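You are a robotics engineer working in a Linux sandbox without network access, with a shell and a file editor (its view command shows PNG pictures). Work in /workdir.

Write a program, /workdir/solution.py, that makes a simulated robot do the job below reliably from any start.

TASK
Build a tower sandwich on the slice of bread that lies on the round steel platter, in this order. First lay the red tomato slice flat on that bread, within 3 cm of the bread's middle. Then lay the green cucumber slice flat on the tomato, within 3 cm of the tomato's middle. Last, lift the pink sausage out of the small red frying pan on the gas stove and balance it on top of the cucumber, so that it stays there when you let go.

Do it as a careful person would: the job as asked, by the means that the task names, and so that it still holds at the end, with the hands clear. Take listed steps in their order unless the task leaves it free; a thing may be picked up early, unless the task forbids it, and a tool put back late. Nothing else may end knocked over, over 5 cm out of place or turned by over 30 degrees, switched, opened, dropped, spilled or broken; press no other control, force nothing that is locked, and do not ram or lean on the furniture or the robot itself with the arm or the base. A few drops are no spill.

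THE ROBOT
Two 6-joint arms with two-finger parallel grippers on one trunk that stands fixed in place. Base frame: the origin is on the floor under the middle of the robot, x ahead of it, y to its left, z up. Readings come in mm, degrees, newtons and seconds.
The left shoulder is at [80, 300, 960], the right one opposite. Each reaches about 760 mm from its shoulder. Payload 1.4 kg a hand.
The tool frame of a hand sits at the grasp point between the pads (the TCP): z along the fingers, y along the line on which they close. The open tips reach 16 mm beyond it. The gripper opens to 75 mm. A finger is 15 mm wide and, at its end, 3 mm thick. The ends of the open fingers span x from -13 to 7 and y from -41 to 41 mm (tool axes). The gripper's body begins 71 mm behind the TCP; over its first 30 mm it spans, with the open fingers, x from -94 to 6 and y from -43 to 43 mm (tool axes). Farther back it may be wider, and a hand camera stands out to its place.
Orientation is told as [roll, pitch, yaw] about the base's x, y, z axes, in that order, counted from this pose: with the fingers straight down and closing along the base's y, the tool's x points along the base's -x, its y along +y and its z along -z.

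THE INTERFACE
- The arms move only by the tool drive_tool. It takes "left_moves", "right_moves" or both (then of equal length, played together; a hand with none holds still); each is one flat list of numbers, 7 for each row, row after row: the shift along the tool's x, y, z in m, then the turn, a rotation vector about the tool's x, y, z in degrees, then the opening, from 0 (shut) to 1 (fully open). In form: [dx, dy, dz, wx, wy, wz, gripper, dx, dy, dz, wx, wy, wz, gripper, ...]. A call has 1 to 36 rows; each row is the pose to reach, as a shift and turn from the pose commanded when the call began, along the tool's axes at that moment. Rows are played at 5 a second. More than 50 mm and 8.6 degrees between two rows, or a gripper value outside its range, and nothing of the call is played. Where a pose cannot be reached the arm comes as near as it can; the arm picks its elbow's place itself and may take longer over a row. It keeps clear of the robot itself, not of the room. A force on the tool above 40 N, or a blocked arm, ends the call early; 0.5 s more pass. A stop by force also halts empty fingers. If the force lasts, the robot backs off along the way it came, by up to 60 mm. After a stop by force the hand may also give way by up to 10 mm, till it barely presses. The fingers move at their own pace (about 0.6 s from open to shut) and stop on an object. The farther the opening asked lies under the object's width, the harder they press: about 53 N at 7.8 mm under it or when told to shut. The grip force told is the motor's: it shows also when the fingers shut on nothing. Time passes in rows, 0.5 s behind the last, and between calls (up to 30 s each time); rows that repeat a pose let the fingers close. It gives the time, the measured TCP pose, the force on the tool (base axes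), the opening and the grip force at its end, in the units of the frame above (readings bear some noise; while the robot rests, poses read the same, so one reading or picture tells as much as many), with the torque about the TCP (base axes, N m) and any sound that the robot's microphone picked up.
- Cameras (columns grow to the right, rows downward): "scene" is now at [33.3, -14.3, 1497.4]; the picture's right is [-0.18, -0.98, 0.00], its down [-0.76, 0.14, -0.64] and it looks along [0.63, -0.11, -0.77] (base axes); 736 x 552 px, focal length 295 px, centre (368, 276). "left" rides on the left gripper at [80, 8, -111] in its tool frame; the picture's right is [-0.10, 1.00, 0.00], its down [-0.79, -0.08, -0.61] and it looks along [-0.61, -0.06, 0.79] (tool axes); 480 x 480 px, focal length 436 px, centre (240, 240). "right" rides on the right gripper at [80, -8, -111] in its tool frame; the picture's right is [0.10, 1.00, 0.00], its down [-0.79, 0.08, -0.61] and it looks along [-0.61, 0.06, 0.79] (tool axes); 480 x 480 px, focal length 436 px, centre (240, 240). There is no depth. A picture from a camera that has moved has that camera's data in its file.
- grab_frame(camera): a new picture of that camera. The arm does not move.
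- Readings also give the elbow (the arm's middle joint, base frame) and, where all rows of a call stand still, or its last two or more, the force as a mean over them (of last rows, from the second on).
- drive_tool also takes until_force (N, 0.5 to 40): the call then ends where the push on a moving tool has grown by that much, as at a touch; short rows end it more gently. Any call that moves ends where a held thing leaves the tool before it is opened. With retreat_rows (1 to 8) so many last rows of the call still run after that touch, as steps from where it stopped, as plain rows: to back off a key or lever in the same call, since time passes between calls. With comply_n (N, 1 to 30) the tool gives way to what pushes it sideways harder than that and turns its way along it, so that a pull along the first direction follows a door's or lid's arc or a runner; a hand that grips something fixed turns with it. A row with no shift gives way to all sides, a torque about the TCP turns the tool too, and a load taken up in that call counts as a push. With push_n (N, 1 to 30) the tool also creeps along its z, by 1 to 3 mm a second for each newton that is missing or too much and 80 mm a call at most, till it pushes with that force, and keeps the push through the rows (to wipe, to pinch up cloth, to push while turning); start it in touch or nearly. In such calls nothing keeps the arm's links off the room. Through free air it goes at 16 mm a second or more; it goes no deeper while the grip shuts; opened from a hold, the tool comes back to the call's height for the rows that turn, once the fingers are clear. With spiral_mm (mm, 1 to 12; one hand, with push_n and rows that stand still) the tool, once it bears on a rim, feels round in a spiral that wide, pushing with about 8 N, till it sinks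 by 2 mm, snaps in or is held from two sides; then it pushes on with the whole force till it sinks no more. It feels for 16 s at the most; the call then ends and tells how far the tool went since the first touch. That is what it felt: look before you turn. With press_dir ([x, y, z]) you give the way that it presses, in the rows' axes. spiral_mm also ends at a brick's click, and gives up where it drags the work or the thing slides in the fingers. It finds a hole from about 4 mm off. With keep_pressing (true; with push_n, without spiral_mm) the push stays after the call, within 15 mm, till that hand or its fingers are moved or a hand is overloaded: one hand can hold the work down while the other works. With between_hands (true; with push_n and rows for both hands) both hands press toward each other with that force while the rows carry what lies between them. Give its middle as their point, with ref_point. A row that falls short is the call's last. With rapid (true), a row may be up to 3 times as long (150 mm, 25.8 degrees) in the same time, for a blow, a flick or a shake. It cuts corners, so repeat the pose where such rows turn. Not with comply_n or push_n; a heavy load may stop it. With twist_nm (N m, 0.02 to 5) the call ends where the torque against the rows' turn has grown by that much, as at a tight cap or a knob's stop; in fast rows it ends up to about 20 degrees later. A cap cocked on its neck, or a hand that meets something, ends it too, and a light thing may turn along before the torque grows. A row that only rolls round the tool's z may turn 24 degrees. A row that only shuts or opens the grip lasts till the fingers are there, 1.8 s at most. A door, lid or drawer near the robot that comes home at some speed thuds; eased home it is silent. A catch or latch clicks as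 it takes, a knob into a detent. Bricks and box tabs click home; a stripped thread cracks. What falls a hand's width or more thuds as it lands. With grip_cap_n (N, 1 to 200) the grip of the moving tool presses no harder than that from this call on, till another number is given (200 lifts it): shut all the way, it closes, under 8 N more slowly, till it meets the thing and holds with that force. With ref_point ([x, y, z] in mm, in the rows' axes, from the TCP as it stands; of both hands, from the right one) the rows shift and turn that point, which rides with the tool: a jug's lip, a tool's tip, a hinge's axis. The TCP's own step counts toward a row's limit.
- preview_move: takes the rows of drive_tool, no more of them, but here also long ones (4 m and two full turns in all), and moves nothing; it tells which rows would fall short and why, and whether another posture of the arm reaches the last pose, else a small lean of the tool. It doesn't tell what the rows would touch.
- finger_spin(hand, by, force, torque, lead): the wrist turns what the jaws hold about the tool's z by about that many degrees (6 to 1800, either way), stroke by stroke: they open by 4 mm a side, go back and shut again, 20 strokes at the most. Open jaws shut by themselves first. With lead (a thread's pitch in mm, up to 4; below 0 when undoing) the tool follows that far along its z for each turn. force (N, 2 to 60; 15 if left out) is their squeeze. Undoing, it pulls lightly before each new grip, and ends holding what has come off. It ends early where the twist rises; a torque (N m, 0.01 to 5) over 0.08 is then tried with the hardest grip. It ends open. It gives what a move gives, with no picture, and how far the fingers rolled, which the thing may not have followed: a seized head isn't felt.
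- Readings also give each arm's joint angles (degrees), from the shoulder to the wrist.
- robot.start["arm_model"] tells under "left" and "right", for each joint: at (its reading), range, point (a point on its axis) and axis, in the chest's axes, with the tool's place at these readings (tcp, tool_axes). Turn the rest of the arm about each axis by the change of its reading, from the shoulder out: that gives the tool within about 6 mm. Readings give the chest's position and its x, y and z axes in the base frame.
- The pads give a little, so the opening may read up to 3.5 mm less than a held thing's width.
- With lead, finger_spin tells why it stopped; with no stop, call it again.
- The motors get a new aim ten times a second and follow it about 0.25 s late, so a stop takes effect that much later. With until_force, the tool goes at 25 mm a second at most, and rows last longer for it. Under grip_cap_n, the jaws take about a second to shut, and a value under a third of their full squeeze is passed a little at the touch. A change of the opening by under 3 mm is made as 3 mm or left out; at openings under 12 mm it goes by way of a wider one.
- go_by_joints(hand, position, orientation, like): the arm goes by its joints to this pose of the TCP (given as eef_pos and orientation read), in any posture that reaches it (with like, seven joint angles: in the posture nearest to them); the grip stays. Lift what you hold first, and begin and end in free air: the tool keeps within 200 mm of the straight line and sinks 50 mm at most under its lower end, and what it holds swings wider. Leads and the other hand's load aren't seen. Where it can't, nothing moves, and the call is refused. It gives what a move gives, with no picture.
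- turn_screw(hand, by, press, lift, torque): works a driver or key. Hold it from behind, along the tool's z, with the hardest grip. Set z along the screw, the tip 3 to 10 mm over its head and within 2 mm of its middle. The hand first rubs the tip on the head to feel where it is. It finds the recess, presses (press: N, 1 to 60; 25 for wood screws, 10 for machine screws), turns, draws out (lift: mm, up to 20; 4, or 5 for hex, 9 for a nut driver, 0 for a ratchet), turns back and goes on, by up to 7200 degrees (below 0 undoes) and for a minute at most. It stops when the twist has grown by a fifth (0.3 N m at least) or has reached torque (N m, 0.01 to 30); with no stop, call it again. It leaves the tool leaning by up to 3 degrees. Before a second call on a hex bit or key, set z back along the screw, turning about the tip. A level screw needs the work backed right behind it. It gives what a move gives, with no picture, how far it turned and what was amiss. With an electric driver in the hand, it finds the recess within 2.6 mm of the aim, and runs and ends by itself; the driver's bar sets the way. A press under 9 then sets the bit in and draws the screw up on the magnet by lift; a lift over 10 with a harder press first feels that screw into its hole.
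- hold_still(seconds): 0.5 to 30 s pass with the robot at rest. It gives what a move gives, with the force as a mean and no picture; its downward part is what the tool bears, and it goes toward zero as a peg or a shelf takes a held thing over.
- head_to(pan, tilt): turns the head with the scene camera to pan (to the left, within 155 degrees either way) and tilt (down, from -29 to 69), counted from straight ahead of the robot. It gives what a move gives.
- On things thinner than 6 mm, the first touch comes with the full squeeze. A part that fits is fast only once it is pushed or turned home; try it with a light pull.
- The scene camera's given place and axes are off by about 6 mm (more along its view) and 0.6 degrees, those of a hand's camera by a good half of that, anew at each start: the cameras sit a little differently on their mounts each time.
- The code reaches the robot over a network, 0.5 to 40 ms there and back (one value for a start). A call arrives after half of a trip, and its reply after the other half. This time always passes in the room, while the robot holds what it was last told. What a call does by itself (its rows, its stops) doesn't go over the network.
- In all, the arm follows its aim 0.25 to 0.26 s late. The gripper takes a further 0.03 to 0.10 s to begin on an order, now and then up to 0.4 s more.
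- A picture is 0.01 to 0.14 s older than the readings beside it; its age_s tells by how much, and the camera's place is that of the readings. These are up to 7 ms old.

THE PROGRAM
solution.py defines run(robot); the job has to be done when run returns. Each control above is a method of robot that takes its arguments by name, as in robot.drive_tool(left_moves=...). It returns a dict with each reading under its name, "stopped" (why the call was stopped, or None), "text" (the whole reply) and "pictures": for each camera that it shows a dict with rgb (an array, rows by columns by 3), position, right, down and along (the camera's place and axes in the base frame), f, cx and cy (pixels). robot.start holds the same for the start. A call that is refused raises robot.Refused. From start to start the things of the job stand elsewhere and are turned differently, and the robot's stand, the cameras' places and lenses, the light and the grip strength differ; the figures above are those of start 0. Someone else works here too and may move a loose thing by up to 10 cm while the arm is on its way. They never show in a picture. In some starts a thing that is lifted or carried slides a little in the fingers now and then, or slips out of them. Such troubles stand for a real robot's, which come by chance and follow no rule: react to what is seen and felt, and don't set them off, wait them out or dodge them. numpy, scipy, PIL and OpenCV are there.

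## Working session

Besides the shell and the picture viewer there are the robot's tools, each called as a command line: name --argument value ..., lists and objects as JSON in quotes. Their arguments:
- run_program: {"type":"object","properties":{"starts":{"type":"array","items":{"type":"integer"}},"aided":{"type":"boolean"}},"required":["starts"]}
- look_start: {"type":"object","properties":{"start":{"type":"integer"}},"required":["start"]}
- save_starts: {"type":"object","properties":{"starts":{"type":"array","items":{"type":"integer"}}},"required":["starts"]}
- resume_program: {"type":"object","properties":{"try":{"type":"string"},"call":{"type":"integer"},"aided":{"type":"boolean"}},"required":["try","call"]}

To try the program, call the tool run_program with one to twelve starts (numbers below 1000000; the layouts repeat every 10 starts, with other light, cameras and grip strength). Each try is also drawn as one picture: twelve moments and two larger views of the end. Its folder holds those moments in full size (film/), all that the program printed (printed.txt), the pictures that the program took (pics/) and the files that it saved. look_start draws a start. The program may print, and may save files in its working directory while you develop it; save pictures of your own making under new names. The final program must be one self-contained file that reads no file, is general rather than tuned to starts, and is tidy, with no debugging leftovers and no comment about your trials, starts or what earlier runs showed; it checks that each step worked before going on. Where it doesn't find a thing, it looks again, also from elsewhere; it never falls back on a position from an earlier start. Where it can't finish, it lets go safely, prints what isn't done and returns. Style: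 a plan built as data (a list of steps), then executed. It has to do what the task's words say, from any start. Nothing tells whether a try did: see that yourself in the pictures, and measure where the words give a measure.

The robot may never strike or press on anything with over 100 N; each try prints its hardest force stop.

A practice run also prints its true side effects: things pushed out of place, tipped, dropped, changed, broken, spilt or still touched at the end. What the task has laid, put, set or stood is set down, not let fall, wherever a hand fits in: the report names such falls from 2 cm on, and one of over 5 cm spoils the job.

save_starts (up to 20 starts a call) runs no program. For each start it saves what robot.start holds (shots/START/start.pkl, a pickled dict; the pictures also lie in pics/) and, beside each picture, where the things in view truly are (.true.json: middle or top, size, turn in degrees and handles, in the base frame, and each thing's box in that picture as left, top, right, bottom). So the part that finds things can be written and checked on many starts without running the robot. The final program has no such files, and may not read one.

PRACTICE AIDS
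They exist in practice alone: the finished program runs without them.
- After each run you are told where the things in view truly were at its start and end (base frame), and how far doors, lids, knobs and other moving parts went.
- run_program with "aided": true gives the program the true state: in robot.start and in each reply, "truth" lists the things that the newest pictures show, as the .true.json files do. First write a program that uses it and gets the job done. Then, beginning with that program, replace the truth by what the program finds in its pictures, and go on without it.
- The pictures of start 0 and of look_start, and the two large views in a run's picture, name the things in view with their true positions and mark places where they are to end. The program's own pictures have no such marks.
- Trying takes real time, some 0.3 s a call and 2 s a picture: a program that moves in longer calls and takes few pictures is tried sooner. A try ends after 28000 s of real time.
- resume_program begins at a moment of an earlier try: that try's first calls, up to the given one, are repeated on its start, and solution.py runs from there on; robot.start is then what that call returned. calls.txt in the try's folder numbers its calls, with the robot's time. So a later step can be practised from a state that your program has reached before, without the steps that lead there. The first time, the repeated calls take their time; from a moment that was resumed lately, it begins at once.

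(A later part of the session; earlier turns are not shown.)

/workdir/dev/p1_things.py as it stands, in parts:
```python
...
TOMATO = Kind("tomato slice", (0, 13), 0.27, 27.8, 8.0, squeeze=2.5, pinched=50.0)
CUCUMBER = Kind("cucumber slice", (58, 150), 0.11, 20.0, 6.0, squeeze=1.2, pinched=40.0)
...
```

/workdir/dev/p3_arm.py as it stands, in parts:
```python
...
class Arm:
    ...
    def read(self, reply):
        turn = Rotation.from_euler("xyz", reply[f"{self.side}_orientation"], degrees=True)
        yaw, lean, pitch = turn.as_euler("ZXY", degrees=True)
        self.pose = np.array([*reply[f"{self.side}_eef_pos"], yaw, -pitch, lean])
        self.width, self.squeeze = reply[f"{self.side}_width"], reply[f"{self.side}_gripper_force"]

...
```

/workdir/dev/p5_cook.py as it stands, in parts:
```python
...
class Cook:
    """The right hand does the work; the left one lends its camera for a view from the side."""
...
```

```bash
cd /workdir/dev; cat p5_cook.py
```

```text
# ---------------------------------------------------------------- planning the hand's poses

def pinch_point(tilt):
    """The spot between the fingertips, in the tool frame, that belongs over a thing's middle."""
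    return np.stack(np.broadcast_arrays(np.minimum(tilt / 6, 6.0), 0.0, 16.0), axis=-1)


def opening_for(kind):
    return min(kind.width + 28, FULL_OPENING)


def hovering(poses, kind):
    """Poses just clear of the thing, from which the fingers go down round it."""
    return raised(poses, 28 + kind.height, back=0.6)


def lowest_tip(poses, opening):
    """Height of the lowest corner of the fingertips."""
    tips = np.vstack([finger_corners(opening, side)[:2] for side in (-1, 1)])
    return on_hand(poses, tips)[..., 2].min(axis=-1)


def on_surface(place, height, yaw, tilt, lean, opening):
    """Poses with the pinch point over this place and the lower fingertip at this height."""
    poses = make_poses(place, yaw, tilt, lean)
    poses = shifted(poses, -(tool_axes(poses) @ pinch_point(poses[:, 4])[..., None])[..., 0])
    return raised(poses, height - lowest_tip(poses, opening)[:, None])


def looking_at(place, yaw, tilt, lean, slant, distance):
    """Poses whose camera has this place `distance` away, `slant` degrees off the fingers' direction."""
    sight = HAND_CAMERA + distance[:, None] * heading(slant + 90)[..., [0, 2, 1]]
    poses = make_poses(place, yaw, tilt, lean)
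    return shifted(poses, -(tool_axes(poses) @ sight[..., None])[..., 0])


class Planner:
    """Chooses poses and paths that the arm reaches and that keep clear of the kitchen."""

    def __init__(self, arm, kitchen):
        self.arm, self.kitchen = arm, kitchen

    def ranked(self, poses, cost, kind, opening, foot):
        """Indices of the workable poses for a thing that rests at the height `foot`, the best first."""
        kitchen, shape = self.kitchen, hand_shape(opening)
        room = np.minimum(kitchen.clearance(poses, shape, FOOD, floor=0),
                          kitchen.clearance(poses, shape[shape[:, 3] > 0], FOOD, floor=BOARD_TOP))
        indices = np.flatnonzero(room > 4)
        beneath = [other for other, seen in kitchen.things.items() if other is kind or seen.top < foot + 5]
        cost = cost + 2 * (18 - np.minimum(room, kitchen.clearance(poses, shape, beneath, floor=0))).clip(0)
        if len(indices):
            both = np.vstack([poses[indices], hovering(poses[indices], kind)])
            easy, fair, possible = (self.arm.linkage.reaches(both, spare).reshape(2, -1).all(axis=0)
                                    for spare in (6, 4, 2))
            cost[indices] += 8 * ~easy + 16 * ~fair
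            indices = indices[possible]
        return indices[np.argsort(cost[indices])]

    def grip(self, seen, goal, shunned=(), like=None):
        """A pose for taking the thing, such that the hand can lay it at `goal` as it lay.

        It is turned other than the grips in `shunned` where it can be, and much as `like` if given.
        """
        kind, natural = seen.kind, self.arm.azimuth(seen.middle)
        yaws, tilts, leans, shorts = natural + np.arange(-90, 91, 10), np.arange(0, 46, 3), [0], [0]
        if kind.rolls:
            yaws = natural + wrap(seen.yaw - natural, 180) + np.add.outer([-180, 0, 180], [-10, -5, 0, 5, 10]).ravel()
            yaws = yaws[np.abs(yaws - natural) < 110]
            tilts, leans, shorts = np.arange(0, 64, 3), [-16, -8, 0, 8, 16], [0, 5, 10]
        yaw, tilt, lean, short = grid(yaws, tilts, leans, shorts)
        poses = on_surface(seen.middle - short[:, None] * heading(yaw), seen.foot, yaw, tilt, lean, opening_for(kind))
        cost = (tilt + 0.05 * lean ** 2 + 0.12 * np.abs(yaw - natural) + 0.3 * short ** 2
                + 0.04 * kind.rolls * wrap(yaw - seen.yaw, 180) ** 2)
        if like is not None:
            cost += np.abs(poses[:, 3:] - like[3:]) @ [1.0, 1.5, 1.0]
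        for earlier in shunned:
            cost += 30 * (np.abs(wrap(yaw - earlier[3], 180)) < 35) * (not kind.rolls)
        hopeless = set()
        for pose in poses[self.ranked(poses, cost, kind, opening_for(kind), seen.foot)]:
            if tuple(pose[4:]) not in hopeless:
                with suppress(Trouble):
                    self.lay(kind, goal + 25 * heading(self.arm.azimuth(goal)), pose)
                    return pose
                hopeless.add(tuple(pose[4:]))
        raise Trouble(f"the hand has no way to take the {kind.name} where it lies")

    def lay(self, kind, goal, grip, leeway=0):
        """A pose for setting a thing down on `goal`, tilted at most `leeway` more than its `grip`."""
        turn, extra = grid(np.arange(-72, 73, 6), np.arange(0, leeway + 1, 3))
        poses = on_surface(goal, goal[2], self.arm.azimuth(goal) + turn, grip[4] + extra, grip[5], kind.width)
        order = self.ranked(poses, 0.4 * np.abs(turn) + 10 * extra, kind, kind.width + 20, goal[2])
        if not len(order):
            raise Trouble(f"the hand has no way to lay the {kind.name} down")
        return poses[order[0]]

    def viewpoint(self, seen, yaw, balls):
        """A pose, turned by about this yaw, from which the hand camera sees the thing well."""
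        turn, tilt, slant, distance = grid([-40, -20, 0, 20, 40], np.arange(0, 46, 5), [17, 22, 27],
                                           np.arange(210, 400, 30))
        poses = looking_at(seen.middle, yaw + turn, tilt, 0.0, slant, distance)
        cameras = on_hand(poses, HAND_CAMERA[None])[:, 0]
        outline = (seen.middle - cameras)[:, None] + seen.kind.half_length * heading(np.arange(0, 360, 45))
        outline = outline @ tool_axes(poses)
        fit = ((np.degrees(np.arctan2(-outline[..., 0], outline[..., 2])).min(axis=1) > 11.5)
               & (tilt + slant < 62) & (self.kitchen.clearance(poses, balls) > 18)
               & self.kitchen.in_sight(cameras, seen))
        if fit.any():
            fit[fit] = self.arm.linkage.reaches(poses[fit], 4)
        if not fit.any():
            raise Trouble(f"the hand camera has no view of the {seen.kind.name}")
        cost = distance + 3 * np.abs(tilt - 8) + 2 * np.abs(turn) - 2 * slant
        return poses[fit][cost[fit].argmin()]

    def side_view(self, place):
        """A pose from which the left hand's camera sees this place from low down on its left."""
        yaw, distance = grid([-65, -75, -55, -85], np.array([320, 300, 345]))
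        poses = looking_at(place, yaw, 41.0, 0.0, 21.0, distance)
        fit = self.arm.linkage.reaches(poses, 3) & (self.kitchen.clearance(poses, hand_shape(FULL_OPENING)) > 20)
        if not fit.any():
            raise Trouble("the left hand has no view of the sandwich")
        return poses[fit][0]

    def path(self, goal, balls):
        """A low way round the arm's foot to this pose, rising over whatever stands between."""
        arm, start = self.arm, self.arm.pose
        count = int(max(np.linalg.norm(goal[:3] - start[:3]) / 20, np.abs(goal[3:] - start[3:]).sum() / 6)) + 3
        share = np.linspace(0, 1, count)
        poses = np.linspace(start, goal, count)
        outward = heading(np.linspace(arm.azimuth(start), arm.azimuth(goal), count))
        radius = np.linspace(apart(start, arm.base), apart(goal, arm.base), count)
        ends = self.kitchen.clearance(np.array([start, goal]), balls) - 2
        margin = np.minimum(25, np.minimum(ends[0] + 6 * np.arange(count), ends[1] + 6 * np.arange(count)[::-1]))
        rises = np.arange(0, 220, 7.0)
        bulge = np.minimum(1, 4 * np.minimum(share, 1 - share))
        slopes = 18 * np.abs(np.subtract.outer(np.arange(count), np.arange(count)))
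        options = []
        for pull in (0, 25, 50, 80, 120, 180, -40, -80):
            poses[:, :2] = (arm.base + (radius - pull * bulge)[:, None] * outward)[:, :2]
            lifted = shifted(np.repeat(poses[:, None], len(rises), axis=1), rises[:, None] * UP)
            clear = self.kitchen.clearance(lifted.reshape(-1, 6), balls).reshape(count, -1) >= margin[:, None]
            rise = (rises[clear.argmax(axis=1)] - slopes).max(axis=1)
            path = shifted(poses, rise[:, None] * UP)
            if (self.kitchen.clearance(path, balls) >= margin - 3).all() and arm.linkage.reaches(path[1:-1], 1).all():
                toward_edge = max(0, min(start[0], goal[0]) - 25 - path[:, 0].min())
                options.append((rise.max() + 0.25 * abs(pull) + 2 * toward_edge, path))
                if rise.max() < 15:
                    break
        if not options:
            raise Trouble("the arm has no clear way to its goal")
        return [*min(options, key=lambda option: option[0])[1], goal]


# ---------------------------------------------------------------- doing the job

@dataclass
class Load:
    """What the hand holds, how it was taken, and where its middle is in the tool frame."""
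    kind: Kind
    grip: np.ndarray
    middle: np.ndarray
    width: float

    def seen_at(self, pose):
        """Where the load should be when the hand has this pose."""
        return Sighting(self.kind, on_hand(pose, self.middle[None])[0], pose[3], spread=np.eye(3) * 5.0 ** 2)


class Cook:
    """The right hand does the work; the left one lends its camera for a view from the side."""
    HEAD_POSES = ((-18, 52), (-40, 60), (5, 45))
    SEARCH_AZIMUTHS = (-35, 0, 35)
    PARKED_RIGHT, PARKED_LEFT = -88, 68

    def __init__(self, robot):
        self.robot = robot
        self.arm, self.left_arm = Arm(robot, "right"), Arm(robot, "left")
        self.kitchen = Kitchen(self.arm.base)
        self.planner, self.left_planner = Planner(self.arm, self.kitchen), Planner(self.left_arm, self.kitchen)
        self.things = self.kitchen.things
        self.load = self.watched = None
        self.done = set()
        self.failed_grips = []

    # ---- moving

    def outline(self):
        """Balls round the hand and what it holds."""
        if self.load is None:
            return hand_shape(self.arm.width)
        kind, grip = self.load.kind, self.load.grip
        surface = Rotation.from_rotvec(UP * np.radians(grip[3])).apply(kind.surface()[::5])
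        held = self.load.middle + surface @ tool_axes(grip)
        return np.vstack([hand_shape(self.arm.width), np.c_[held, np.zeros(len(held))]])

    def travel(self, goal):
        offset = self.arm.aim - self.arm.pose
        path = self.planner.path(goal, self.outline())
        shares = np.linspace(1, 0, len(path))
        self.arm.drive(*[pose + share * offset for pose, share in zip(path, shares)][1:], rest=1)
        self.check_load()

    def park(self):
        """Takes the working hand up and out of the head camera's view."""
        arm = self.arm
        if arm.pose[2] < 990 or apart(arm.pose, arm.base) > 300:
            self.travel(arm.drawn_in(np.clip(arm.azimuth(arm.pose), -40, 30)))
        arm.swing(self.PARKED_RIGHT)

    def move_left_hand(self, goal):
        self.kitchen.lookout = self.watched = None
        self.left_arm.drive(*self.left_planner.path(goal, hand_shape(FULL_OPENING))[1:], rest=1)

    def watch(self, place):
        """Has the left hand's camera on this place."""
        if self.watched is None or apart(self.watched, place) > 45:
            self.kitchen.lookout = None
            self.move_left_hand(self.left_planner.side_view(place))
            self.kitchen.lookout, self.watched = self.left_arm.pose, place

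    def check_load(self):
        if self.load and not self.arm.holds(self.load.kind):
            raise Trouble(f"the {self.load.kind.name} slipped out of the hand")

    # ---- looking

    def picture(self, camera):
        return View(self.robot.grab_frame(camera=camera)["pictures"][camera])

    def view_from(self, arm):
        view = self.picture(arm.side)
        for side in (-1, 1):
            view.hidden |= view.shadow_of(on_hand(arm.pose, finger_corners(arm.width, side)))
        return view

    def survey(self, step):
        """Finds what the step needs: with the head first, then with the hand from several sides."""
        wanted = [kind for kind in (*FOOD, JUG) if not (self.is_stacked(kind) and kind in self.things)]
        needed = {BREAD, step.thing, step.base}

        def note(view, height_slack):
            for kind in list(wanted):
                seen = self.kitchen.recognise(view, kind, height_slack)
                if seen:
                    self.things[kind] = seen
                    wanted.remove(kind)
            return needed.issubset(self.things)

        self.park()
        for pan, tilt in self.HEAD_POSES:
            self.robot.head_to(pan=pan, tilt=tilt)
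            if note(self.picture("scene"), 3):
                return
        self.move_left_hand(self.left_arm.drawn_in(self.PARKED_LEFT))
        for azimuth in self.SEARCH_AZIMUTHS:
            self.arm.swing(azimuth, tilt=8.0)
            if note(self.view_from(self.arm), 15):
                return self.park()
        raise Trouble("not found: " + ", ".join(kind.name for kind in needed.difference(self.things)))

    def is_stacked(self, kind):
        return kind is BREAD or any(step.thing is kind for step in self.done)

    def look_for(self, view, kind, slack, within):
        """The best sighting of a thing near where it was last seen, if there is one."""
        guess = self.things[kind].middle.copy()
        if self.is_stacked(kind):
            guess[2] = stack_height(kind) - kind.height / 2
        return next(iter(view.find(kind, guess, slack, within, lying_on(kind))), None)

    def sight(self, view, kind, slack, within):
        """Looks for a thing with the working hand's camera, and notes where it is now."""
        seen = self.look_for(view, kind, slack, within)
        if seen:
            self.kitchen.note(view, seen)
        return seen

    def approach(self, target, yaw, needed):
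        """Brings the hand camera near `target`, from one side or another, till it sees the needed kinds."""
        for turn in (0, 25):
            self.travel(self.planner.viewpoint(self.things[target], yaw + turn, self.outline()))
            view = self.view_from(self.arm)
            missing = [kind for kind in needed
                       if not self.sight(view, kind, (60, 15 if self.is_stacked(kind) else 60), 130)]
            if not missing:
                return view
        self.lose(missing)

    def lose(self, kinds):
        self.kitchen.misses += [self.things.pop(kind) for kind in kinds]
        self.done -= {step for step in PLAN if step.thing in kinds}
        raise Trouble(f"the {kinds[0].name} is not where it was seen")

    # ---- taking and laying

    def pick_up(self, kind, goal):
        arm = self.arm
        arm.set_opening(opening_for(kind), rest=0)
        self.approach(kind, arm.azimuth(self.things[kind].middle), [kind])
        grip = self.planner.grip(self.things[kind], goal, self.failed_grips)
        self.failed_grips.append(grip)
        if grip[4] > STEEPEST_HOVER_VIEW:
            self.approach(kind, grip[3], [kind])
        else:
            self.travel(hovering(grip, kind))
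            if not self.sight(self.view_from(arm), kind, (15, 30), 30):
                raise Trouble(f"the {kind.name} is no longer under the hand")
        seen = self.things[kind]
        grip = self.planner.grip(seen, goal, like=grip)
        if np.abs(hovering(grip, kind) - arm.pose).max() > 12:
            self.travel(hovering(grip, kind))
        layers = [stack_height(other) for other, under in self.things.items()
                  if self.is_stacked(other) and apart(seen.middle, under.middle) < other.width / 2]
        if layers:
            arm.ease_down(raised(grip, max(layers) + 2 - seen.foot))
        else:
            arm.touch_down(grip)
            arm.drive(raised(arm.aim, (kind.pinched - arm.width) / 2 * abs(np.sin(np.radians(grip[5])))))
        if not arm.pinch(kind):
            raise Trouble(f"the fingers did not close on the {kind.name}")
        middle = np.append(seen.middle[:2], lowest_tip(arm.pose, arm.width) + kind.height / 2)
        self.load = Load(kind, arm.pose, (middle - arm.pose[:3]) @ tool_axes(arm.pose) * [1, 0, 1], arm.width)
        del self.things[kind]
        self.failed_grips.clear()
        self.lift(kind)
        self.check_load()

    def lift(self, kind):
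        """Rises from a surface to where the hand may travel."""
        low = self.arm.aim
        self.arm.drive(raised(low, 22), raised(hovering(low, kind), 6), stride=10, rest=1)

    def hover_over(self, base):
        """Brings the load over `base`; returns the hand's turn, a gauge, and the base as seen from the side."""
        arm, load = self.arm, self.load
        for _ in range(3):
            pose = self.planner.lay(load.kind, self.top_of(base), load.grip, leeway=6)
            pose[:2] += (self.things[base].middle - load.seen_at(pose).middle)[:2]
            self.travel(raised(pose, HOVER_GAP, back=0.3))
            gauge, side_view = Gauge(pose[:3]), self.view_from(self.left_arm)
            from_side = self.look_for(side_view, base, (60, 30), 130)
            self.gauge_from_side(gauge, side_view, from_side)
            self.gauge_from_above(gauge, base)
            shift = (gauge.position() - pose[:3]) * [1, 1, 0]
            self.things[base].middle = self.things[base].middle + shift
            if len(gauge.readings) == 3 and np.linalg.norm(shift) < 25:
                break
        if len(gauge.readings) == 1:
            self.lose([base])
        return pose[3:], gauge, from_side

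    def gauge_from_side(self, gauge, view, base):
        held = view.find_held(self.load.seen_at(self.arm.pose), 60)
        if held and base:
            gauge.note("side", self.arm.pose, held, base)

    def gauge_from_above(self, gauge, base):
        view, expected = self.view_from(self.arm), self.load.seen_at(self.arm.pose)
        held = view.find(self.load.kind, expected.middle, (20, 20), 35)
        seen = self.look_for(view, base, (40, 20), 60)
        if seen:
            gauge.note("above", self.arm.pose, view.as_far_as(held[0], expected.middle) if held else expected, seen)

    def lay_on(self, base):
        """Lines the load up just over the middle of `base`, and lets it go without pressing on anything."""
        turn, gauge, from_side = self.hover_over(base)
        for _ in range(3):
            before = gauge.position()
            self.arm.ease_down(np.append(before + UP * LOOKING_GAP, turn))
            self.gauge_from_side(gauge, self.view_from(self.left_arm), from_side)
            self.gauge_from_above(gauge, base)
            if np.linalg.norm(gauge.position() - before) < 5:
                break
        self.set_down(np.append(gauge.position() + UP * RELEASE_GAP, turn))

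    def set_down(self, pose):
        """Lowers the load to this pose, lets go and rises."""
        arm, load = self.arm, self.load
        arm.ease_down(pose)
        self.check_load()
        self.things[load.kind], self.load = load.seen_at(arm.pose), None
        arm.set_opening(load.kind.width + 6, rest=4)
        arm.set_opening(load.kind.width + 18)
        self.lift(load.kind)

    def inspect(self, step, yaw):
        """Whether the step's thing is seen to lie on its base; earlier steps are checked again."""
        self.arm.set_opening(FULL_OPENING, rest=0)
        view = self.approach(BREAD, yaw, [step.thing, step.base])
        upper, lower = self.things[step.thing], self.things[step.base]
        for earlier in PLAN[PLAN.index(step)::-1]:
            if earlier is not step:
                upper, lower = lower, self.sight(view, earlier.base, (30, 15), 70)
            if upper and lower:
                upper = view.at_height(upper, lower.top + upper.kind.height / 2)
                lies_right = apart(upper.middle, lower.middle) <= earlier.tolerance
                (self.done.add if lies_right else self.done.discard)(earlier)
        return step in self.done

    def top_of(self, kind):
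        return np.append(self.things[kind].middle[:2], stack_height(kind))

    def carry_out(self, step):
        self.survey(step)
        goal = self.top_of(step.base)
        self.watch(goal)
        if apart(self.things[step.thing].middle, goal) < 45 and self.inspect(step, self.arm.azimuth(goal)):
            return
        self.pick_up(step.thing, goal)
        self.lay_on(step.base)
        if not self.inspect(step, self.arm.pose[3]):
            raise Trouble(f"the {step.thing.name} is not in its place on the {step.base.name}")

    def let_go(self):
        """Puts back what the hand still holds, and lifts the open hand off whatever it touches."""
        arm, load = self.arm, self.load
        with suppress(Trouble, self.robot.Refused):
            arm.drive(arm.aim, rest=2)
            self.check_load()
            if load:
                self.travel(hovering(load.grip, load.kind))
                self.set_down(raised(load.grip, RELEASE_GAP))
                return
        self.load = None
        with suppress(Trouble, self.robot.Refused):
            arm.set_opening(max(arm.opening, arm.width + 18))
            room = self.kitchen.clearance(arm.pose[None], self.outline(), floor=BOARD_TOP)[0]
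            if room < 15 or self.kitchen.in_pan(arm.pose):
                arm.drive(raised(arm.aim, 30, back=0.45), stride=10)


def run(robot):
    cook = Cook(robot)
    cook.left_arm.swing(cook.PARKED_LEFT)
    for _ in range(MOST_TRIES):
        step = next((step for step in PLAN if step not in cook.done), None)
        if step is None:
            break
        try:
            cook.carry_out(step)
            print(f"The {step.thing.name} lies on the {step.base.name}.")
        except (Trouble, robot.Refused) as trouble:
            print(f"Trouble with the {step.thing.name}: {trouble}.")
            cook.let_go()
    with suppress(Trouble, robot.Refused):
        cook.park()
    for step in PLAN:
        if step not in cook.done:
            print(f"Not done: the {step.thing.name} does not lie on the {step.base.name}.")
```

```bash
cd /workdir/dev; cat harness.py; cat build.sh; cat t_gauge.py; cat rel.py; cat res.py; cat ev.py; ls
```

```text
# ======== development harness
import pickle, traceback
np.set_printoptions(suppress=True, precision=1, linewidth=200)
_run = run
LOG = []; TRUTH = {}; DBG = open('debug.txt', 'w')
def dbg(*a): print(*a, file=DBG, flush=True)
NAMES = {'slice of tomato': TOMATO, 'slice of cucumber': CUCUMBER, 'sausage': SAUSAGE, 'slice of bread': BREAD}
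class Spy:
    def __init__(s, r): s.r = r; s.start = r.start; s.Refused = r.Refused; s.n = 0
    def __getattr__(s, name):
        def call(**kw):
            out = getattr(s.r, name)(**kw); s.n += 1
            for t in out.get('truth') or []:
                if t['name'] in NAMES and not ('bread' in t['name'] and (t['centre'][2] > 900 or t['centre'][1] > 200)):
                    TRUTH[NAMES[t['name']]] = np.array(t['centre'])
            LOG.append(dict(out, call=name, n=s.n))
            if name == 'grab_frame': dbg(f'#{s.n} pic', kw['camera'])
            if name == 'drive_tool':
                s.last = out
                if out['stopped'] or 'reach' in out['text'] or 'short' in out['text'] or 'other arm' in out['text'] or 'sound' in out['text']: dbg(f'#{s.n} !!', out['stopped'], [l for l in out['text'].split('\n') if 'reach' in l or 'short' in l or 'other arm' in l or 'sound' in l])
            return out
        return call
def _wrap(cls, name, show):
    f = getattr(cls, name)
    def g(self, *a, **k):
        try: out = f(self, *a, **k)
        except Trouble as e: dbg(name, 'TROUBLE', e); raise
        show(self, out, *a, **k); return out
    setattr(cls, name, g)
def _seen(s): return None if s is None else f'{s.middle} y{s.yaw:.0f} m{s.match:.2f} err{s.middle - TRUTH[s.kind] if s.kind in TRUTH else ""}'
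_wrap(Arm, 'drive', lambda s, o, *a, **k: s.side == 'right' and dbg(f'  #{s.robot.n} t{s.robot.last["t"]:.0f} at', s.pose, 'lag', (s.pose - s.aim)[:3], 'w', s.width, 'F', s.robot.last['right_ft_force'], s.robot.last['right_gripper_force']))
_wrap(Kitchen, 'recognise', lambda s, o, v, kind, *a: dbg('recognise', kind.name, _seen(o)))
_wrap(Cook, 'sight', lambda s, o, v, kind, *a: dbg('sight', kind.name, _seen(o)))
_wrap(Planner, 'grip', lambda s, o, *a, **k: dbg('GRIP', o))
_wrap(Planner, 'viewpoint', lambda s, o, *a: dbg('VIEW', o))
_wrap(Planner, 'path', lambda s, o, *a: dbg('PATH', len(o), 'zmax', max(p[2] for p in o).round()))
def _gauge(s, o, cam, hand, held, base):
    B = np.array([heading(hand[3]), heading(hand[3] + 90), UP]); rest = {TOMATO: 10.5, CUCUMBER: 7, SAUSAGE: 13.5}[held.kind]
    true = hand[:3] + TRUTH[base.kind] + UP * rest - TRUTH[held.kind]
    dbg('GAUGE', held.kind.name[:3], cam, f'gap{hand[2] - true[2]:.0f} m{held.match:.1f}/{base.match:.1f}', 'this', B @ (s.readings[cam][0] - true), 'all', B @ (s.position() - true))
_wrap(Gauge, 'note', _gauge)
_wrap(Arm, 'pinch', lambda s, o, k: dbg('PINCH', k.name[:3], o, s.width, s.squeeze, 'moved', TRUTH[k] - LASTDOWN.get(k, 0)))
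LASTDOWN = {}; GA = []
def _ga(cam):
    def f(s, o, gauge, *a):
        GA.append(dict(cam=cam, n=s.robot.n, load=(s.load.kind.name, s.load.grip, s.load.middle), pose=s.arm.pose, width=s.arm.width, left=s.left_arm.pose, things={k.name: v.middle.copy() for k, v in s.things.items()}, truth={k.name: v for k, v in TRUTH.items()}, gauge=id(gauge), guess=gauge.readings['guess'][0]))
        pickle.dump(GA, open('ga.pkl', 'wb'))
    return f
_wrap(Cook, 'gauge_from_side', _ga('side')); _wrap(Cook, 'gauge_from_above', _ga('above'))
_wrap(Kitchen, 'note', lambda s, o, v, seen: s.in_pan(seen.middle) and dbg('PAN', s.pan - seen.middle))
def _down(s, o, p, *a, **k):
    LASTDOWN.update(TRUTH)
    dbg('DOWN', s.pose, 'off', (s.pose - p)[:3], f'press {o*1:.1f} tip {lowest_tip(s.pose, s.width):.1f}', {k.name[:3]: v.tolist() for k, v in TRUTH.items() if apart(v, s.pose) < 70})
_wrap(Arm, 'descend', _down)
_wrap(Cook, 'inspect', lambda s, o, st, *a: dbg('INSPECT', st.thing.name, o, {k.name[:3]: v.tolist() for k, v in TRUTH.items() if apart(v, TRUTH.get(BREAD, v)) < 130}))
def run(robot):
    spy = Spy(robot)
    try: _run(spy)
    except Exception: traceback.print_exc(); dbg(traceback.format_exc())
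    pickle.dump([robot.start] + LOG, open('log.pkl', 'wb'))
#!/bin/sh
cd /workdir/dev
cat p1_things.py p2_vision.py p3_arm.py p4_kitchen.py p5_cook.py > ../solution.py
[ "$1" = final ] || cat harness.py >> ../solution.py
python3 -c "import ast;ast.parse(open('../solution.py').read())"; wc -l ../solution.py
# replays the gauge on logged pictures: t_gauge.py KIND RUN...
import sys,glob,pickle,types
from multiprocessing import Pool
exec(''.join(open(f).read() for f in ('p1_things.py','p2_vision.py','p3_arm.py','p4_kitchen.py','p5_cook.py')))
np.set_printoptions(suppress=True,precision=0,linewidth=200)
K={k.name:k for k in FOOD}; REST={TOMATO:10.5,CUCUMBER:7,SAUSAGE:13.5}
def one(d):
    L=pickle.load(open(d+'/log.pkl','rb')); G=pickle.load(open(d+'/ga.pkl','rb')); out=[]
    pics={r['n']:r for r in L[1:] if r['call']=='grab_frame'}
    class R:
        start=L[0]
        def grab_frame(s,camera): return pics[max(n for n in pics if n<=s.n and camera in pics[n]['pictures'])]
    r=R(); c=Cook(r); gid=None; last=[None]; on=Gauge.note
    def nt(s,cam,hand,held,base): last[0]=held; on(s,cam,hand,held,base)
    Gauge.note=nt
    for g in G:
        kind=K[g['load'][0]]
        if not kind.name.startswith(sys.argv[1]): continue
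        base=FOOD[FOOD.index(kind)-1]; tr=g['truth']
        if np.hypot(*(tr[base.name]-tr['bread'])[:2])>30: continue
        r.n=g['n']; c.arm.pose,c.arm.width,c.left_arm.pose=g['pose'],g['width'],g['left']
        c.load=Load(kind,g['load'][1],g['load'][2],g['width']); c.done=set(PLAN[:FOOD.index(kind)-1])
        c.things.clear(); c.things.update({K[k]:Sighting(K[k],v.copy()) for k,v in g['things'].items() if k in K})
        new=gid!=(g['gauge'],tuple(g['guess']))
        if new: gid=(g['gauge'],tuple(g['guess'])); gauge=Gauge(g['guess'])
        before=gauge.readings.get(g['cam'])
        if g['cam']=='side':
            v=c.side_picture() if hasattr(c,'side_picture') else c.view_from(c.left_arm)
            if new: fs=c.look_for(v,base,(60,30),130)
            c.gauge_from_side(gauge,v,fs)
        else: c.gauge_from_above(gauge,base); v=c.view_from(c.arm)
        h=g['pose']; B=np.array([heading(h[3]),heading(h[3]+90),UP]); true=h[:3]+tr[base.name]+UP*REST[kind]-tr[kind.name]
        now=gauge.readings.get(g['cam']); e=None
        if now is not before:
            e=now[0]-true; ray=tr[base.name]-v.origin; ray/=np.linalg.norm(ray); side=np.cross(ray,UP); side/=np.linalg.norm(side); e=np.array([e@side,e@np.cross(side,ray),e@ray])
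        out.append((d.split('/')[-1],g['n'],g['cam'],h[2]-true[2],h[4],e,B@(gauge.position()-true),new,'' if e is None else f'{last[0].match:.1f}'[1:]+f'/{getattr(last[0],"dip","")}'))
    return out
if __name__=='__main__':
    D=[d for a in sys.argv[2:] if a[0]!='-' for d in sorted(glob.glob(f'/workdir/runs/{a}*'),key=lambda d:int(d.split('start')[-1])) if glob.glob(d+'/ga.pkl')]
    with Pool(2,maxtasksperchild=1) as p: res=p.map(one,D,1)
    f=lambda e:'--' if e is None else '%.0f,%.0f,%.0f'%tuple(e)
    E={'side':[],'above':[]}; F=[]
    for o in res:
        if not o: continue
        if '-q' not in sys.argv: print(o[0][0],f't{o[0][4]:.0f}',' '.join(('| ' if x[7] else '')+f"{x[2][0]}[{f(x[5])}]{x[8]}"+(f"=({f(x[6])})" if x[2]=='above' else '') for x in o))
        for x in o:
            if x[5] is not None: E[x[2]].append(x[5])
            if x[2]=='above' and x[3]<24: F.append(x[6])
    np.set_printoptions(precision=1)
    for k,v in (*E.items(),('all',F)): v=np.array(v); print(k,len(v),'mean',v.mean(0),'sd',v.std(0),'max',np.abs(v).max(0))
# each sausage release: rel.py RUN
import sys,glob,pickle,numpy as np
def T(r): return {t['name'].split()[-1][:3]:t for t in r.get('truth') or [] if not('bread' in t['name'] and (t['centre'][2]>900 or t['centre'][1]>200))}
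from scipy.spatial.transform import Rotation
def eul(a): return '%d,%d,%d'%tuple((Rotation.from_euler('xyz',a['right_orientation'],degrees=True).as_euler('ZXY',degrees=True)*[1,1,-1]).round())
def pit(t,h):
    c=np.array(t['corners']); e=max([c[1]-c[0],c[2]-c[1]],key=np.linalg.norm); l=e*np.sign(e@h); return np.degrees(np.arcsin(l[2]/np.linalg.norm(l)))
for d in sorted(glob.glob(f'/workdir/runs/{sys.argv[1]}*'),key=lambda d:int(d.split('start')[-1])):
    L=[r for r in pickle.load(open(d+'/log.pkl','rb'))[1:] if r['call']=='drive_tool']
    for i in range(1,len(L)-4):
        a,b=L[i-1],L[i]
        if 6<a['right_width']<20 and b['right_width']>a['right_width']+2 and a['right_gripper_force']>0.6 and all(k in T(a) for k in('sau','cuc')) and a['right_eef_pos'][1]>-150 and a['right_eef_pos'][2]<900:
            y=np.radians(a['right_orientation'][2]); y=np.arctan2(*(__import__('scipy.spatial.transform',fromlist=['x']).Rotation.from_euler('xyz',a['right_orientation'],degrees=True).as_matrix()[:2,1]*[-1,1])); B=np.array([[np.cos(y),np.sin(y),0],[-np.sin(y),np.cos(y),0],[0,0,1]])
            c0=np.array(T(a)['cuc']['centre']); f=lambda r,k:('%d,%d,%d'%tuple((B@(np.array(T(r)[k]['centre'])-c0)-[0,0,13*(k=='sau')]).round())) if k in T(r) else '?'
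            print(d.split('/')[-1],f"#{b['n']} ylt{eul(a)} w{a['right_width']} g{a['right_gripper_force']} pit{pit(T(a)['sau'],B[0]):.0f} top{T(a)['sau']['top_z']-T(a)['sau']['centre'][2]:.0f} fwd{(B@(np.array(T(a)['sau']['centre'])-a['right_eef_pos']))[0]:.0f} tom({f(a,'tom')}) sau",' > '.join(f(r,'sau') for r in (a,b,L[i+1],L[i+2],L[i+4])),'| cuc',f(b,'cuc'),f(L[i+4],'cuc'))
# compact results of a run number, from the logs
import sys,glob,pickle,re,numpy as np
def show(d,verbose):
    L=pickle.load(open(d+'/log.pkl','rb')); T={}
    for r in L:
        for t in r.get('truth') or []:
            if 'bread' in t['name'] and (t['centre'][2]>900 or t['centre'][1]>200): continue
            T[t['name'].split()[-1]]=np.array(t['centre'])
    P=[l.strip() for l in open(d+'/printed.txt') if not l.startswith('The ')]
    try: e=' '.join(f"{a[:3]}{(T[a]-T[b]).astype(int).tolist()}" for a,b in(('tomato','bread'),('cucumber','tomato'),('sausage','cucumber')))
    except KeyError: e='?'
    print(d.split('/')[-1],f"t{max(r.get('t',0) for r in L):.0f}",e,*[p[:110] for p in P],sep=' | ')
    if verbose:
        for l in open(d+'/debug.txt'):
            if re.match(verbose,l): print('   ',re.sub(r'\s+',' ',l.strip()).replace('.0,',',').replace('.0]',']')[:190])
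for d in sorted(glob.glob(f'/workdir/runs/{sys.argv[1]}*'),key=lambda d:int(d.split('start')[-1])): show(d,sys.argv[2] if len(sys.argv)>2 else None)
# timeline of true moves: ev.py RUN_startN [a b]
import sys,pickle,numpy as np
L=pickle.load(open(f'/workdir/runs/{sys.argv[1]}/log.pkl','rb')); a,b=(map(int,sys.argv[2:4]) if len(sys.argv)>2 else (0,9999)); P={}
for r in L:
    ch=[]
    for t in r.get('truth') or []:
        k=t['name'].split()[-1][:3]
        if k not in('tom','cuc','sau','bre','pla','pan','boa') or (k=='bre' and (t['centre'][2]>900 or t['centre'][1]>200)): continue
        c=np.array(t['centre'])
        if k in P and np.linalg.norm(c-P[k])>3.5 and not (r.get('right_gripper_force',0)>0.7 and np.linalg.norm(c-r['right_eef_pos'])<35): ch.append(f'{k}{P[k].astype(int).tolist()}>{c.astype(int).tolist()}'.replace(' ',''))
        if 'right_eef_pos' in r or k not in P: P[k]=c
    if ch and 'right_eef_pos' in r and a<=r.get('n',0)<=b: print(r.get('n'),f"t{r['t']:.0f}",[round(x) for x in r['right_eef_pos']],'w',r['right_width'],*ch,(r.get('stopped') or '')[-30:])
a1.py
above.py
base.py
build.sh
cal.py
cal2.py
cal3.py
col.py
creep.py
data.py
desc.py
e1.py
e2.py
e3.py
e4.py
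e5.py
e6.py
ev.py
grips.py
harness.py
k1.py
k2.py
lag.py
m1.py
m2.py
m3.py
m4.py
m5.py
mk5.sh
old1
p1_things.py
p2_bak.txt
p2_new.txt
p2_vision.py
p3_arm.py
p4_kitchen.py
p5_cook.py
pics.py
rel.py
rep.py
res.py
sheet.py
show.py
side.py
slip.py
t_depth.py
t_depth2.py
t_far.py
t_fit.py
t_gauge.py
t_plan.py
t_scene.py
t_size.py
tr.py
v1.py
v2.py
```

```bash
cd /workdir/dev; time python3 t_gauge.py sau 020 021; python3 rel.py 021; python3 rel.py 020
```

```text
020_start0 t55 | s[3,2,-8].8/12 a[--]=(-9,-0,-4) | s[3,-1,-7].7/16 a[-5,-9,44].6/=(-2,2,-4) s[4,-1,-4].7/12 a[--]=(-3,2,-4)
020_start1 t55 | s[-3,2,7].6/0 a[-0,-2,8].8/=(2,-0,-0) s[-2,1,5].5/0 a[-1,-4,4].8/=(1,-0,-1)
020_start3 t30 | s[-1,1,19].5/4 a[2,8,8].5/=(3,0,2) s[-1,1,18].5/4 a[2,5,10].9/=(3,-2,1)
020_start6 t49 | s[1,2,17].6/4 a[-2,4,12].0/=(1,1,1) s[-1,2,18].6/4 a[-2,-0,12].6/=(1,-0,0)
020_start8 t22 | s[4,3,29].6/0 a[2,10,4].8/=(4,1,5) s[1,3,30].6/4 a[3,9,8].8/=(3,-1,4)
020_start9 t31 | s[0,2,11].6/4 a[5,2,12].7/=(-0,-4,0) s[-1,1,9].6/4 a[4,4,14].9/=(2,-3,1)
021_start0 t57 | s[-2,-1,-1].5/0 a[-2,-2,14].7/=(3,1,-1) s[-2,-0,0].5/0 a[-0,-3,16].7/=(2,-0,-1)
021_start3 t31 | s[-1,1,20].6/0 a[0,7,8].0/=(4,1,3) s[-1,2,20].6/0 a[1,6,7].0/=(4,-0,3)
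021_start4 t61 | s[1,0,21].4/16 a[-2,1,6].9/=(-0,1,0) | s[2,-2,20].5/16 a[-2,1,8].0/=(-2,0,-2) s[2,-1,20].5/12 a[-4,1,9].7/=(-0,3,-0)
021_start5 t61 | s[-6,-0,46].4/0 a[-3,3,21].8/=(7,0,-1) s[-6,1,45].4/0 a[-2,4,23].8/=(7,-1,-1) s[-0,-1,44].4/-4 a[1,3,19].0/=(2,-4,-2) s[1,1,44].4/-4 a[-2,2,24].7/=(0,-2,-1) | s[-12,1,32].3/-8 a[-0,-5,4].0/=(4,-2,-5) s[--] a[2,-5,1].0/=(5,-4,-7)
021_start8 t23 | s[5,3,26].6/4 a[-1,9,10].9/=(2,2,5) s[2,3,27].5/4 a[2,9,3].9/=(4,-0,5)
021_start9 t31 | s[0,1,5].6/4 a[-1,5,9].0/=(2,2,2) s[0,0,5].6/4 a[-1,3,11].9/=(1,1,1)
021_start102 t33 | s[1,1,9].6/-4 a[-1,7,6].6/=(2,3,3) s[-0,1,8].6/-4 a[1,3,5].0/=(1,-1,2)
021_start107 t45 | s[1,2,23].5/16 a[2,2,12].0/=(0,-2,0) s[1,1,24].5/16 a[2,0,14].0/=(0,-3,-1)
side 33 mean [-0.2  1.  17.5] sd [ 3.1  1.2 14.5] max [11.8  3.5 46. ]
above 32 mean [-0.   2.3 11.4] sd [2.2 4.6 8.1] max [ 4.8 10.4 44.1]
all 24 mean [ 1.9 -0.6 -0.3] sd [2.5 1.7 2.9] max [7.3 3.7 6.8]
021_start0 #165 ylt34,8,58 w13.6 g2.6 pit-2 top15 fwd14 tom(-1,-2,-7) sau 3,1,3 > 2,1,0 > 2,1,0 > 2,1,0 > 2,1,0 | cuc -4,0,-1 -4,0,-1
021_start3 #143 ylt43,8,31 w13.9 g2.1 pit-4 top14 fwd14 tom(1,-1,-7) sau 4,1,9 > 4,-2,0 > 4,-3,0 > 4,-5,-1 > 3,-6,-1 | cuc 0,0,-1 0,0,-1
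021_start4 #160 ylt40,1,61 w16.3 g1.4 pit-4 top14 fwd20 tom(1,1,-7) sau -14,0,6 > -21,-1,-2 > -23,-2,-2 > -22,-5,-2 > -22,-5,-2 | cuc 0,0,0 0,0,0
021_start4 #211 ylt105,0,29 w17.4 g1.3 pit2 top14 fwd16 tom(-49,-1,5) sau 9,5,15 > 7,4,2 > 7,4,2 > 7,4,2 > 7,4,2 | cuc 1,0,1 1,0,1
021_start5 #189 ylt38,1,62 w16.2 g1.0 pit0 top13 fwd5 tom(1,1,-7) sau 21,-4,4 > 26,-6,-4 > 26,-7,-5 > 26,-9,-5 > 26,-9,-5 | cuc -2,0,-1 -2,0,-1
021_start5 #239 ylt37,0,23 w14.8 g1.3 pit6 top16 fwd-29 tom(14,-5,-6) sau 0,-3,4 > 5,0,0 > 5,0,0 > 5,0,0 > 5,0,0 | cuc 3,1,0 3,1,0
021_start5 #332 ylt4,1,17 w8.8 g18.9 pit-4 top16 fwd11 tom(61,12,2) sau -11,13,-6 > -11,17,-6 > -12,17,-6 > -12,16,-6 > -12,16,-6 | cuc 0,-3,-1 0,-5,-1
021_start8 #150 ylt53,9,22 w13.3 g2.3 pit-1 top14 fwd-3 tom(-2,0,-7) sau 4,2,11 > 4,0,0 > 4,-2,0 > 4,-6,-1 > 4,-6,-1 | cuc 0,0,-1 0,0,-1
021_start9 #148 ylt44,8,30 w14.0 g1.7 pit-7 top15 fwd14 tom(4,-3,-7) sau 2,1,6 > 0,-1,-1 > 1,-2,-1 > 1,-4,-1 > 0,-6,-1 | cuc -9,1,-1 -9,1,-1
021_start102 #137 ylt42,8,34 w15.5 g1.4 pit2 top13 fwd1 tom(6,1,-7) sau 1,1,7 > 2,1,0 > 1,0,0 > 1,0,0 > 1,0,0 | cuc 0,0,-1 0,0,-1
021_start107 #131 ylt42,8,46 w13.6 g1.2 pit-10 top16 fwd14 tom(2,1,-7) sau 0,-3,5 > -4,-4,0 > -4,-6,-1 > -4,-9,-1 > -4,-10,-1 | cuc -6,0,-1 -6,0,-1
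020_start0 #172 ylt81,9,56 w11.3 g3.6 pit-4 top17 fwd28 tom(-2,1,-7) sau 3,1,2 > 0,-2,1 > 0,-3,0 > 1,-4,0 > 0,-5,0 | cuc -2,1,0 -2,1,0
020_start1 #140 ylt34,9,55 w11.5 g3.4 pit1 top16 fwd9 tom(0,0,-7) sau 2,1,4 > 1,1,0 > 1,1,0 > 1,1,0 > 1,1,0 | cuc 0,0,-1 0,0,-1
020_start3 #142 ylt42,8,30 w11.3 g3.2 pit-6 top17 fwd19 tom(3,-1,-7) sau 4,-2,7 > 2,-3,0 > 2,-6,-1 > 2,-8,-1 > 2,-8,-1 | cuc -5,-1,-1 -5,-1,-1
020_start6 #177 ylt43,9,50 w11.5 g3.7 pit0 top16 fwd13 tom(0,-3,-7) sau 1,1,5 > 0,0,0 > 0,0,0 > 0,0,0 > 0,0,0 | cuc -1,0,-1 -1,0,-1
020_start8 #153 ylt54,9,22 w9.2 g4.2 pit1 top17 fwd-4 tom(-2,0,-7) sau 3,1,10 > 5,-1,0 > 5,-2,-1 > 5,-5,-1 > 6,-6,-1 | cuc 4,0,-1 4,0,-1
020_start9 #146 ylt44,7,31 w9.0 g5.5 pit-5 top19 fwd18 tom(3,-1,-7) sau 2,-4,5 > -1,-6,-1 > -1,-10,-1 > -3,-28,-8 > -15,-74,-23 | cuc -9,1,-1 -9,1,0
real	0m4.138s
user	0m7.195s
sys	0m0.665s
```

```bash
cd /workdir/dev; sed -e 's/^        before=gauge.readings.get(g\[.cam.\])/        before=gauge.readings.get(g["cam"]); OFF[:]=tr["cucumber slice"]-tr["tomato slice"]; c.things[TOMATO]=Sighting(TOMATO,c.things[CUCUMBER].middle-OFF)/' t_gauge.py > t_g2.py
python3 - <<'E'
s=open('/workdir/dev/t_g2.py').read()
s=s.replace("def one(d):","""OFF=np.zeros(3); _lf=Cook.look_for
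def lf(s,view,kind,slack,within):
    if kind is not CUCUMBER: return _lf(s,view,kind,slack,within)
    seen=_lf(s,view,TOMATO,slack,within)
    return seen and replace(seen,kind=CUCUMBER,middle=seen.middle+OFF)
Cook.look_for=lf
def one(d):""")
open('/workdir/dev/t_g2.py','w').write(s)
E
python3 t_g2.py sau 020 021
```

```text
020_start0 t55 | s[4,2,-17].8/12 a[-2,-6,25].6/=(-1,2,-2) | s[3,0,-17].7/16 a[-4,-6,25].6/=(-0,3,-2) s[4,0,-14].7/12 a[-0,-5,15].6/=(-3,1,-3)
020_start1 t55 | s[-3,1,-5].6/0 a[0,-3,8].8/=(2,-0,-1) s[-2,0,-7].5/0 a[-1,-3,9].8/=(2,0,-1)
020_start3 t30 | s[-1,1,5].5/4 a[2,8,6].5/=(3,0,2) s[-1,1,4].5/4 a[2,4,6].9/=(3,-2,2)
020_start6 t49 | s[1,0,7].6/4 a[-3,2,2].0/=(-0,2,1) s[0,1,8].6/4 a[-2,-1,3].6/=(-0,1,-1)
020_start8 t22 | s[--] a[2,9,2].8/=(16,0,-4) s[--] a[3,8,3].8/=(14,-1,-5)
020_start9 t31 | s[0,-0,-4].6/4 a[5,1,7].7/=(0,-4,-1) s[-1,-1,-6].6/4 a[4,3,10].9/=(2,-3,0)
021_start0 t57 | s[-1,-1,-11].5/0 a[-2,-2,12].7/=(2,2,-1) s[-1,-0,-10].5/0 a[-1,-3,15].7/=(2,1,-1)
021_start3 t31 | s[--] a[1,7,5].0/=(11,1,-0) s[--] a[2,5,7].0/=(11,-1,-1)
021_start4 t61 | s[1,1,5].4/16 a[-3,1,9].9/=(1,2,0) | s[2,-2,3].5/16 a[-3,0,11].0/=(-1,1,-3) s[2,-1,3].5/12 a[-5,1,10].7/=(0,4,-0)
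021_start5 t61 | s[-5,-1,27].4/0 a[0,0,1].8/=(5,-0,-2) s[-5,0,26].4/0 a[1,1,1].8/=(5,-1,-1) s[0,-1,24].4/-4 a[5,0,-0].0/=(0,-5,-1) s[1,0,25].4/-4 a[1,0,1].7/=(-1,-2,-1) | s[-11,2,25].3/-8 a[3,-1,-12].0/=(4,-2,-2) s[--] a[4,-1,-12].0/=(4,-3,-2)
021_start8 t23 | s[--] a[2,9,-2].9/=(12,0,-0) s[--] a[2,8,-1].9/=(11,-1,0)
021_start9 t31 | s[--] a[-0,4,8].0/=(11,1,-3) s[--] a[-0,1,13].9/=(11,1,-6)
021_start102 t33 | s[--] a[-0,7,-3].6/=(7,2,3) s[--] a[2,4,-2].0/=(4,-1,2)
021_start107 t45 | s[2,-0,10].5/16 a[3,1,9].0/=(1,-3,-1) s[1,-1,11].5/16 a[3,-1,10].0/=(1,-3,-2)
side 23 mean [-0.3 -0.   4. ] sd [ 3.2  1.  13.8] max [10.9  2.3 26.7]
above 34 mean [0.6 1.6 5.9] sd [2.4 4.2 8. ] max [ 5.   9.4 24.9]
all 24 mean [ 3.8 -0.5 -1.5] sd [5.  2.  1.8] max [15.8  4.5  6.2]
```

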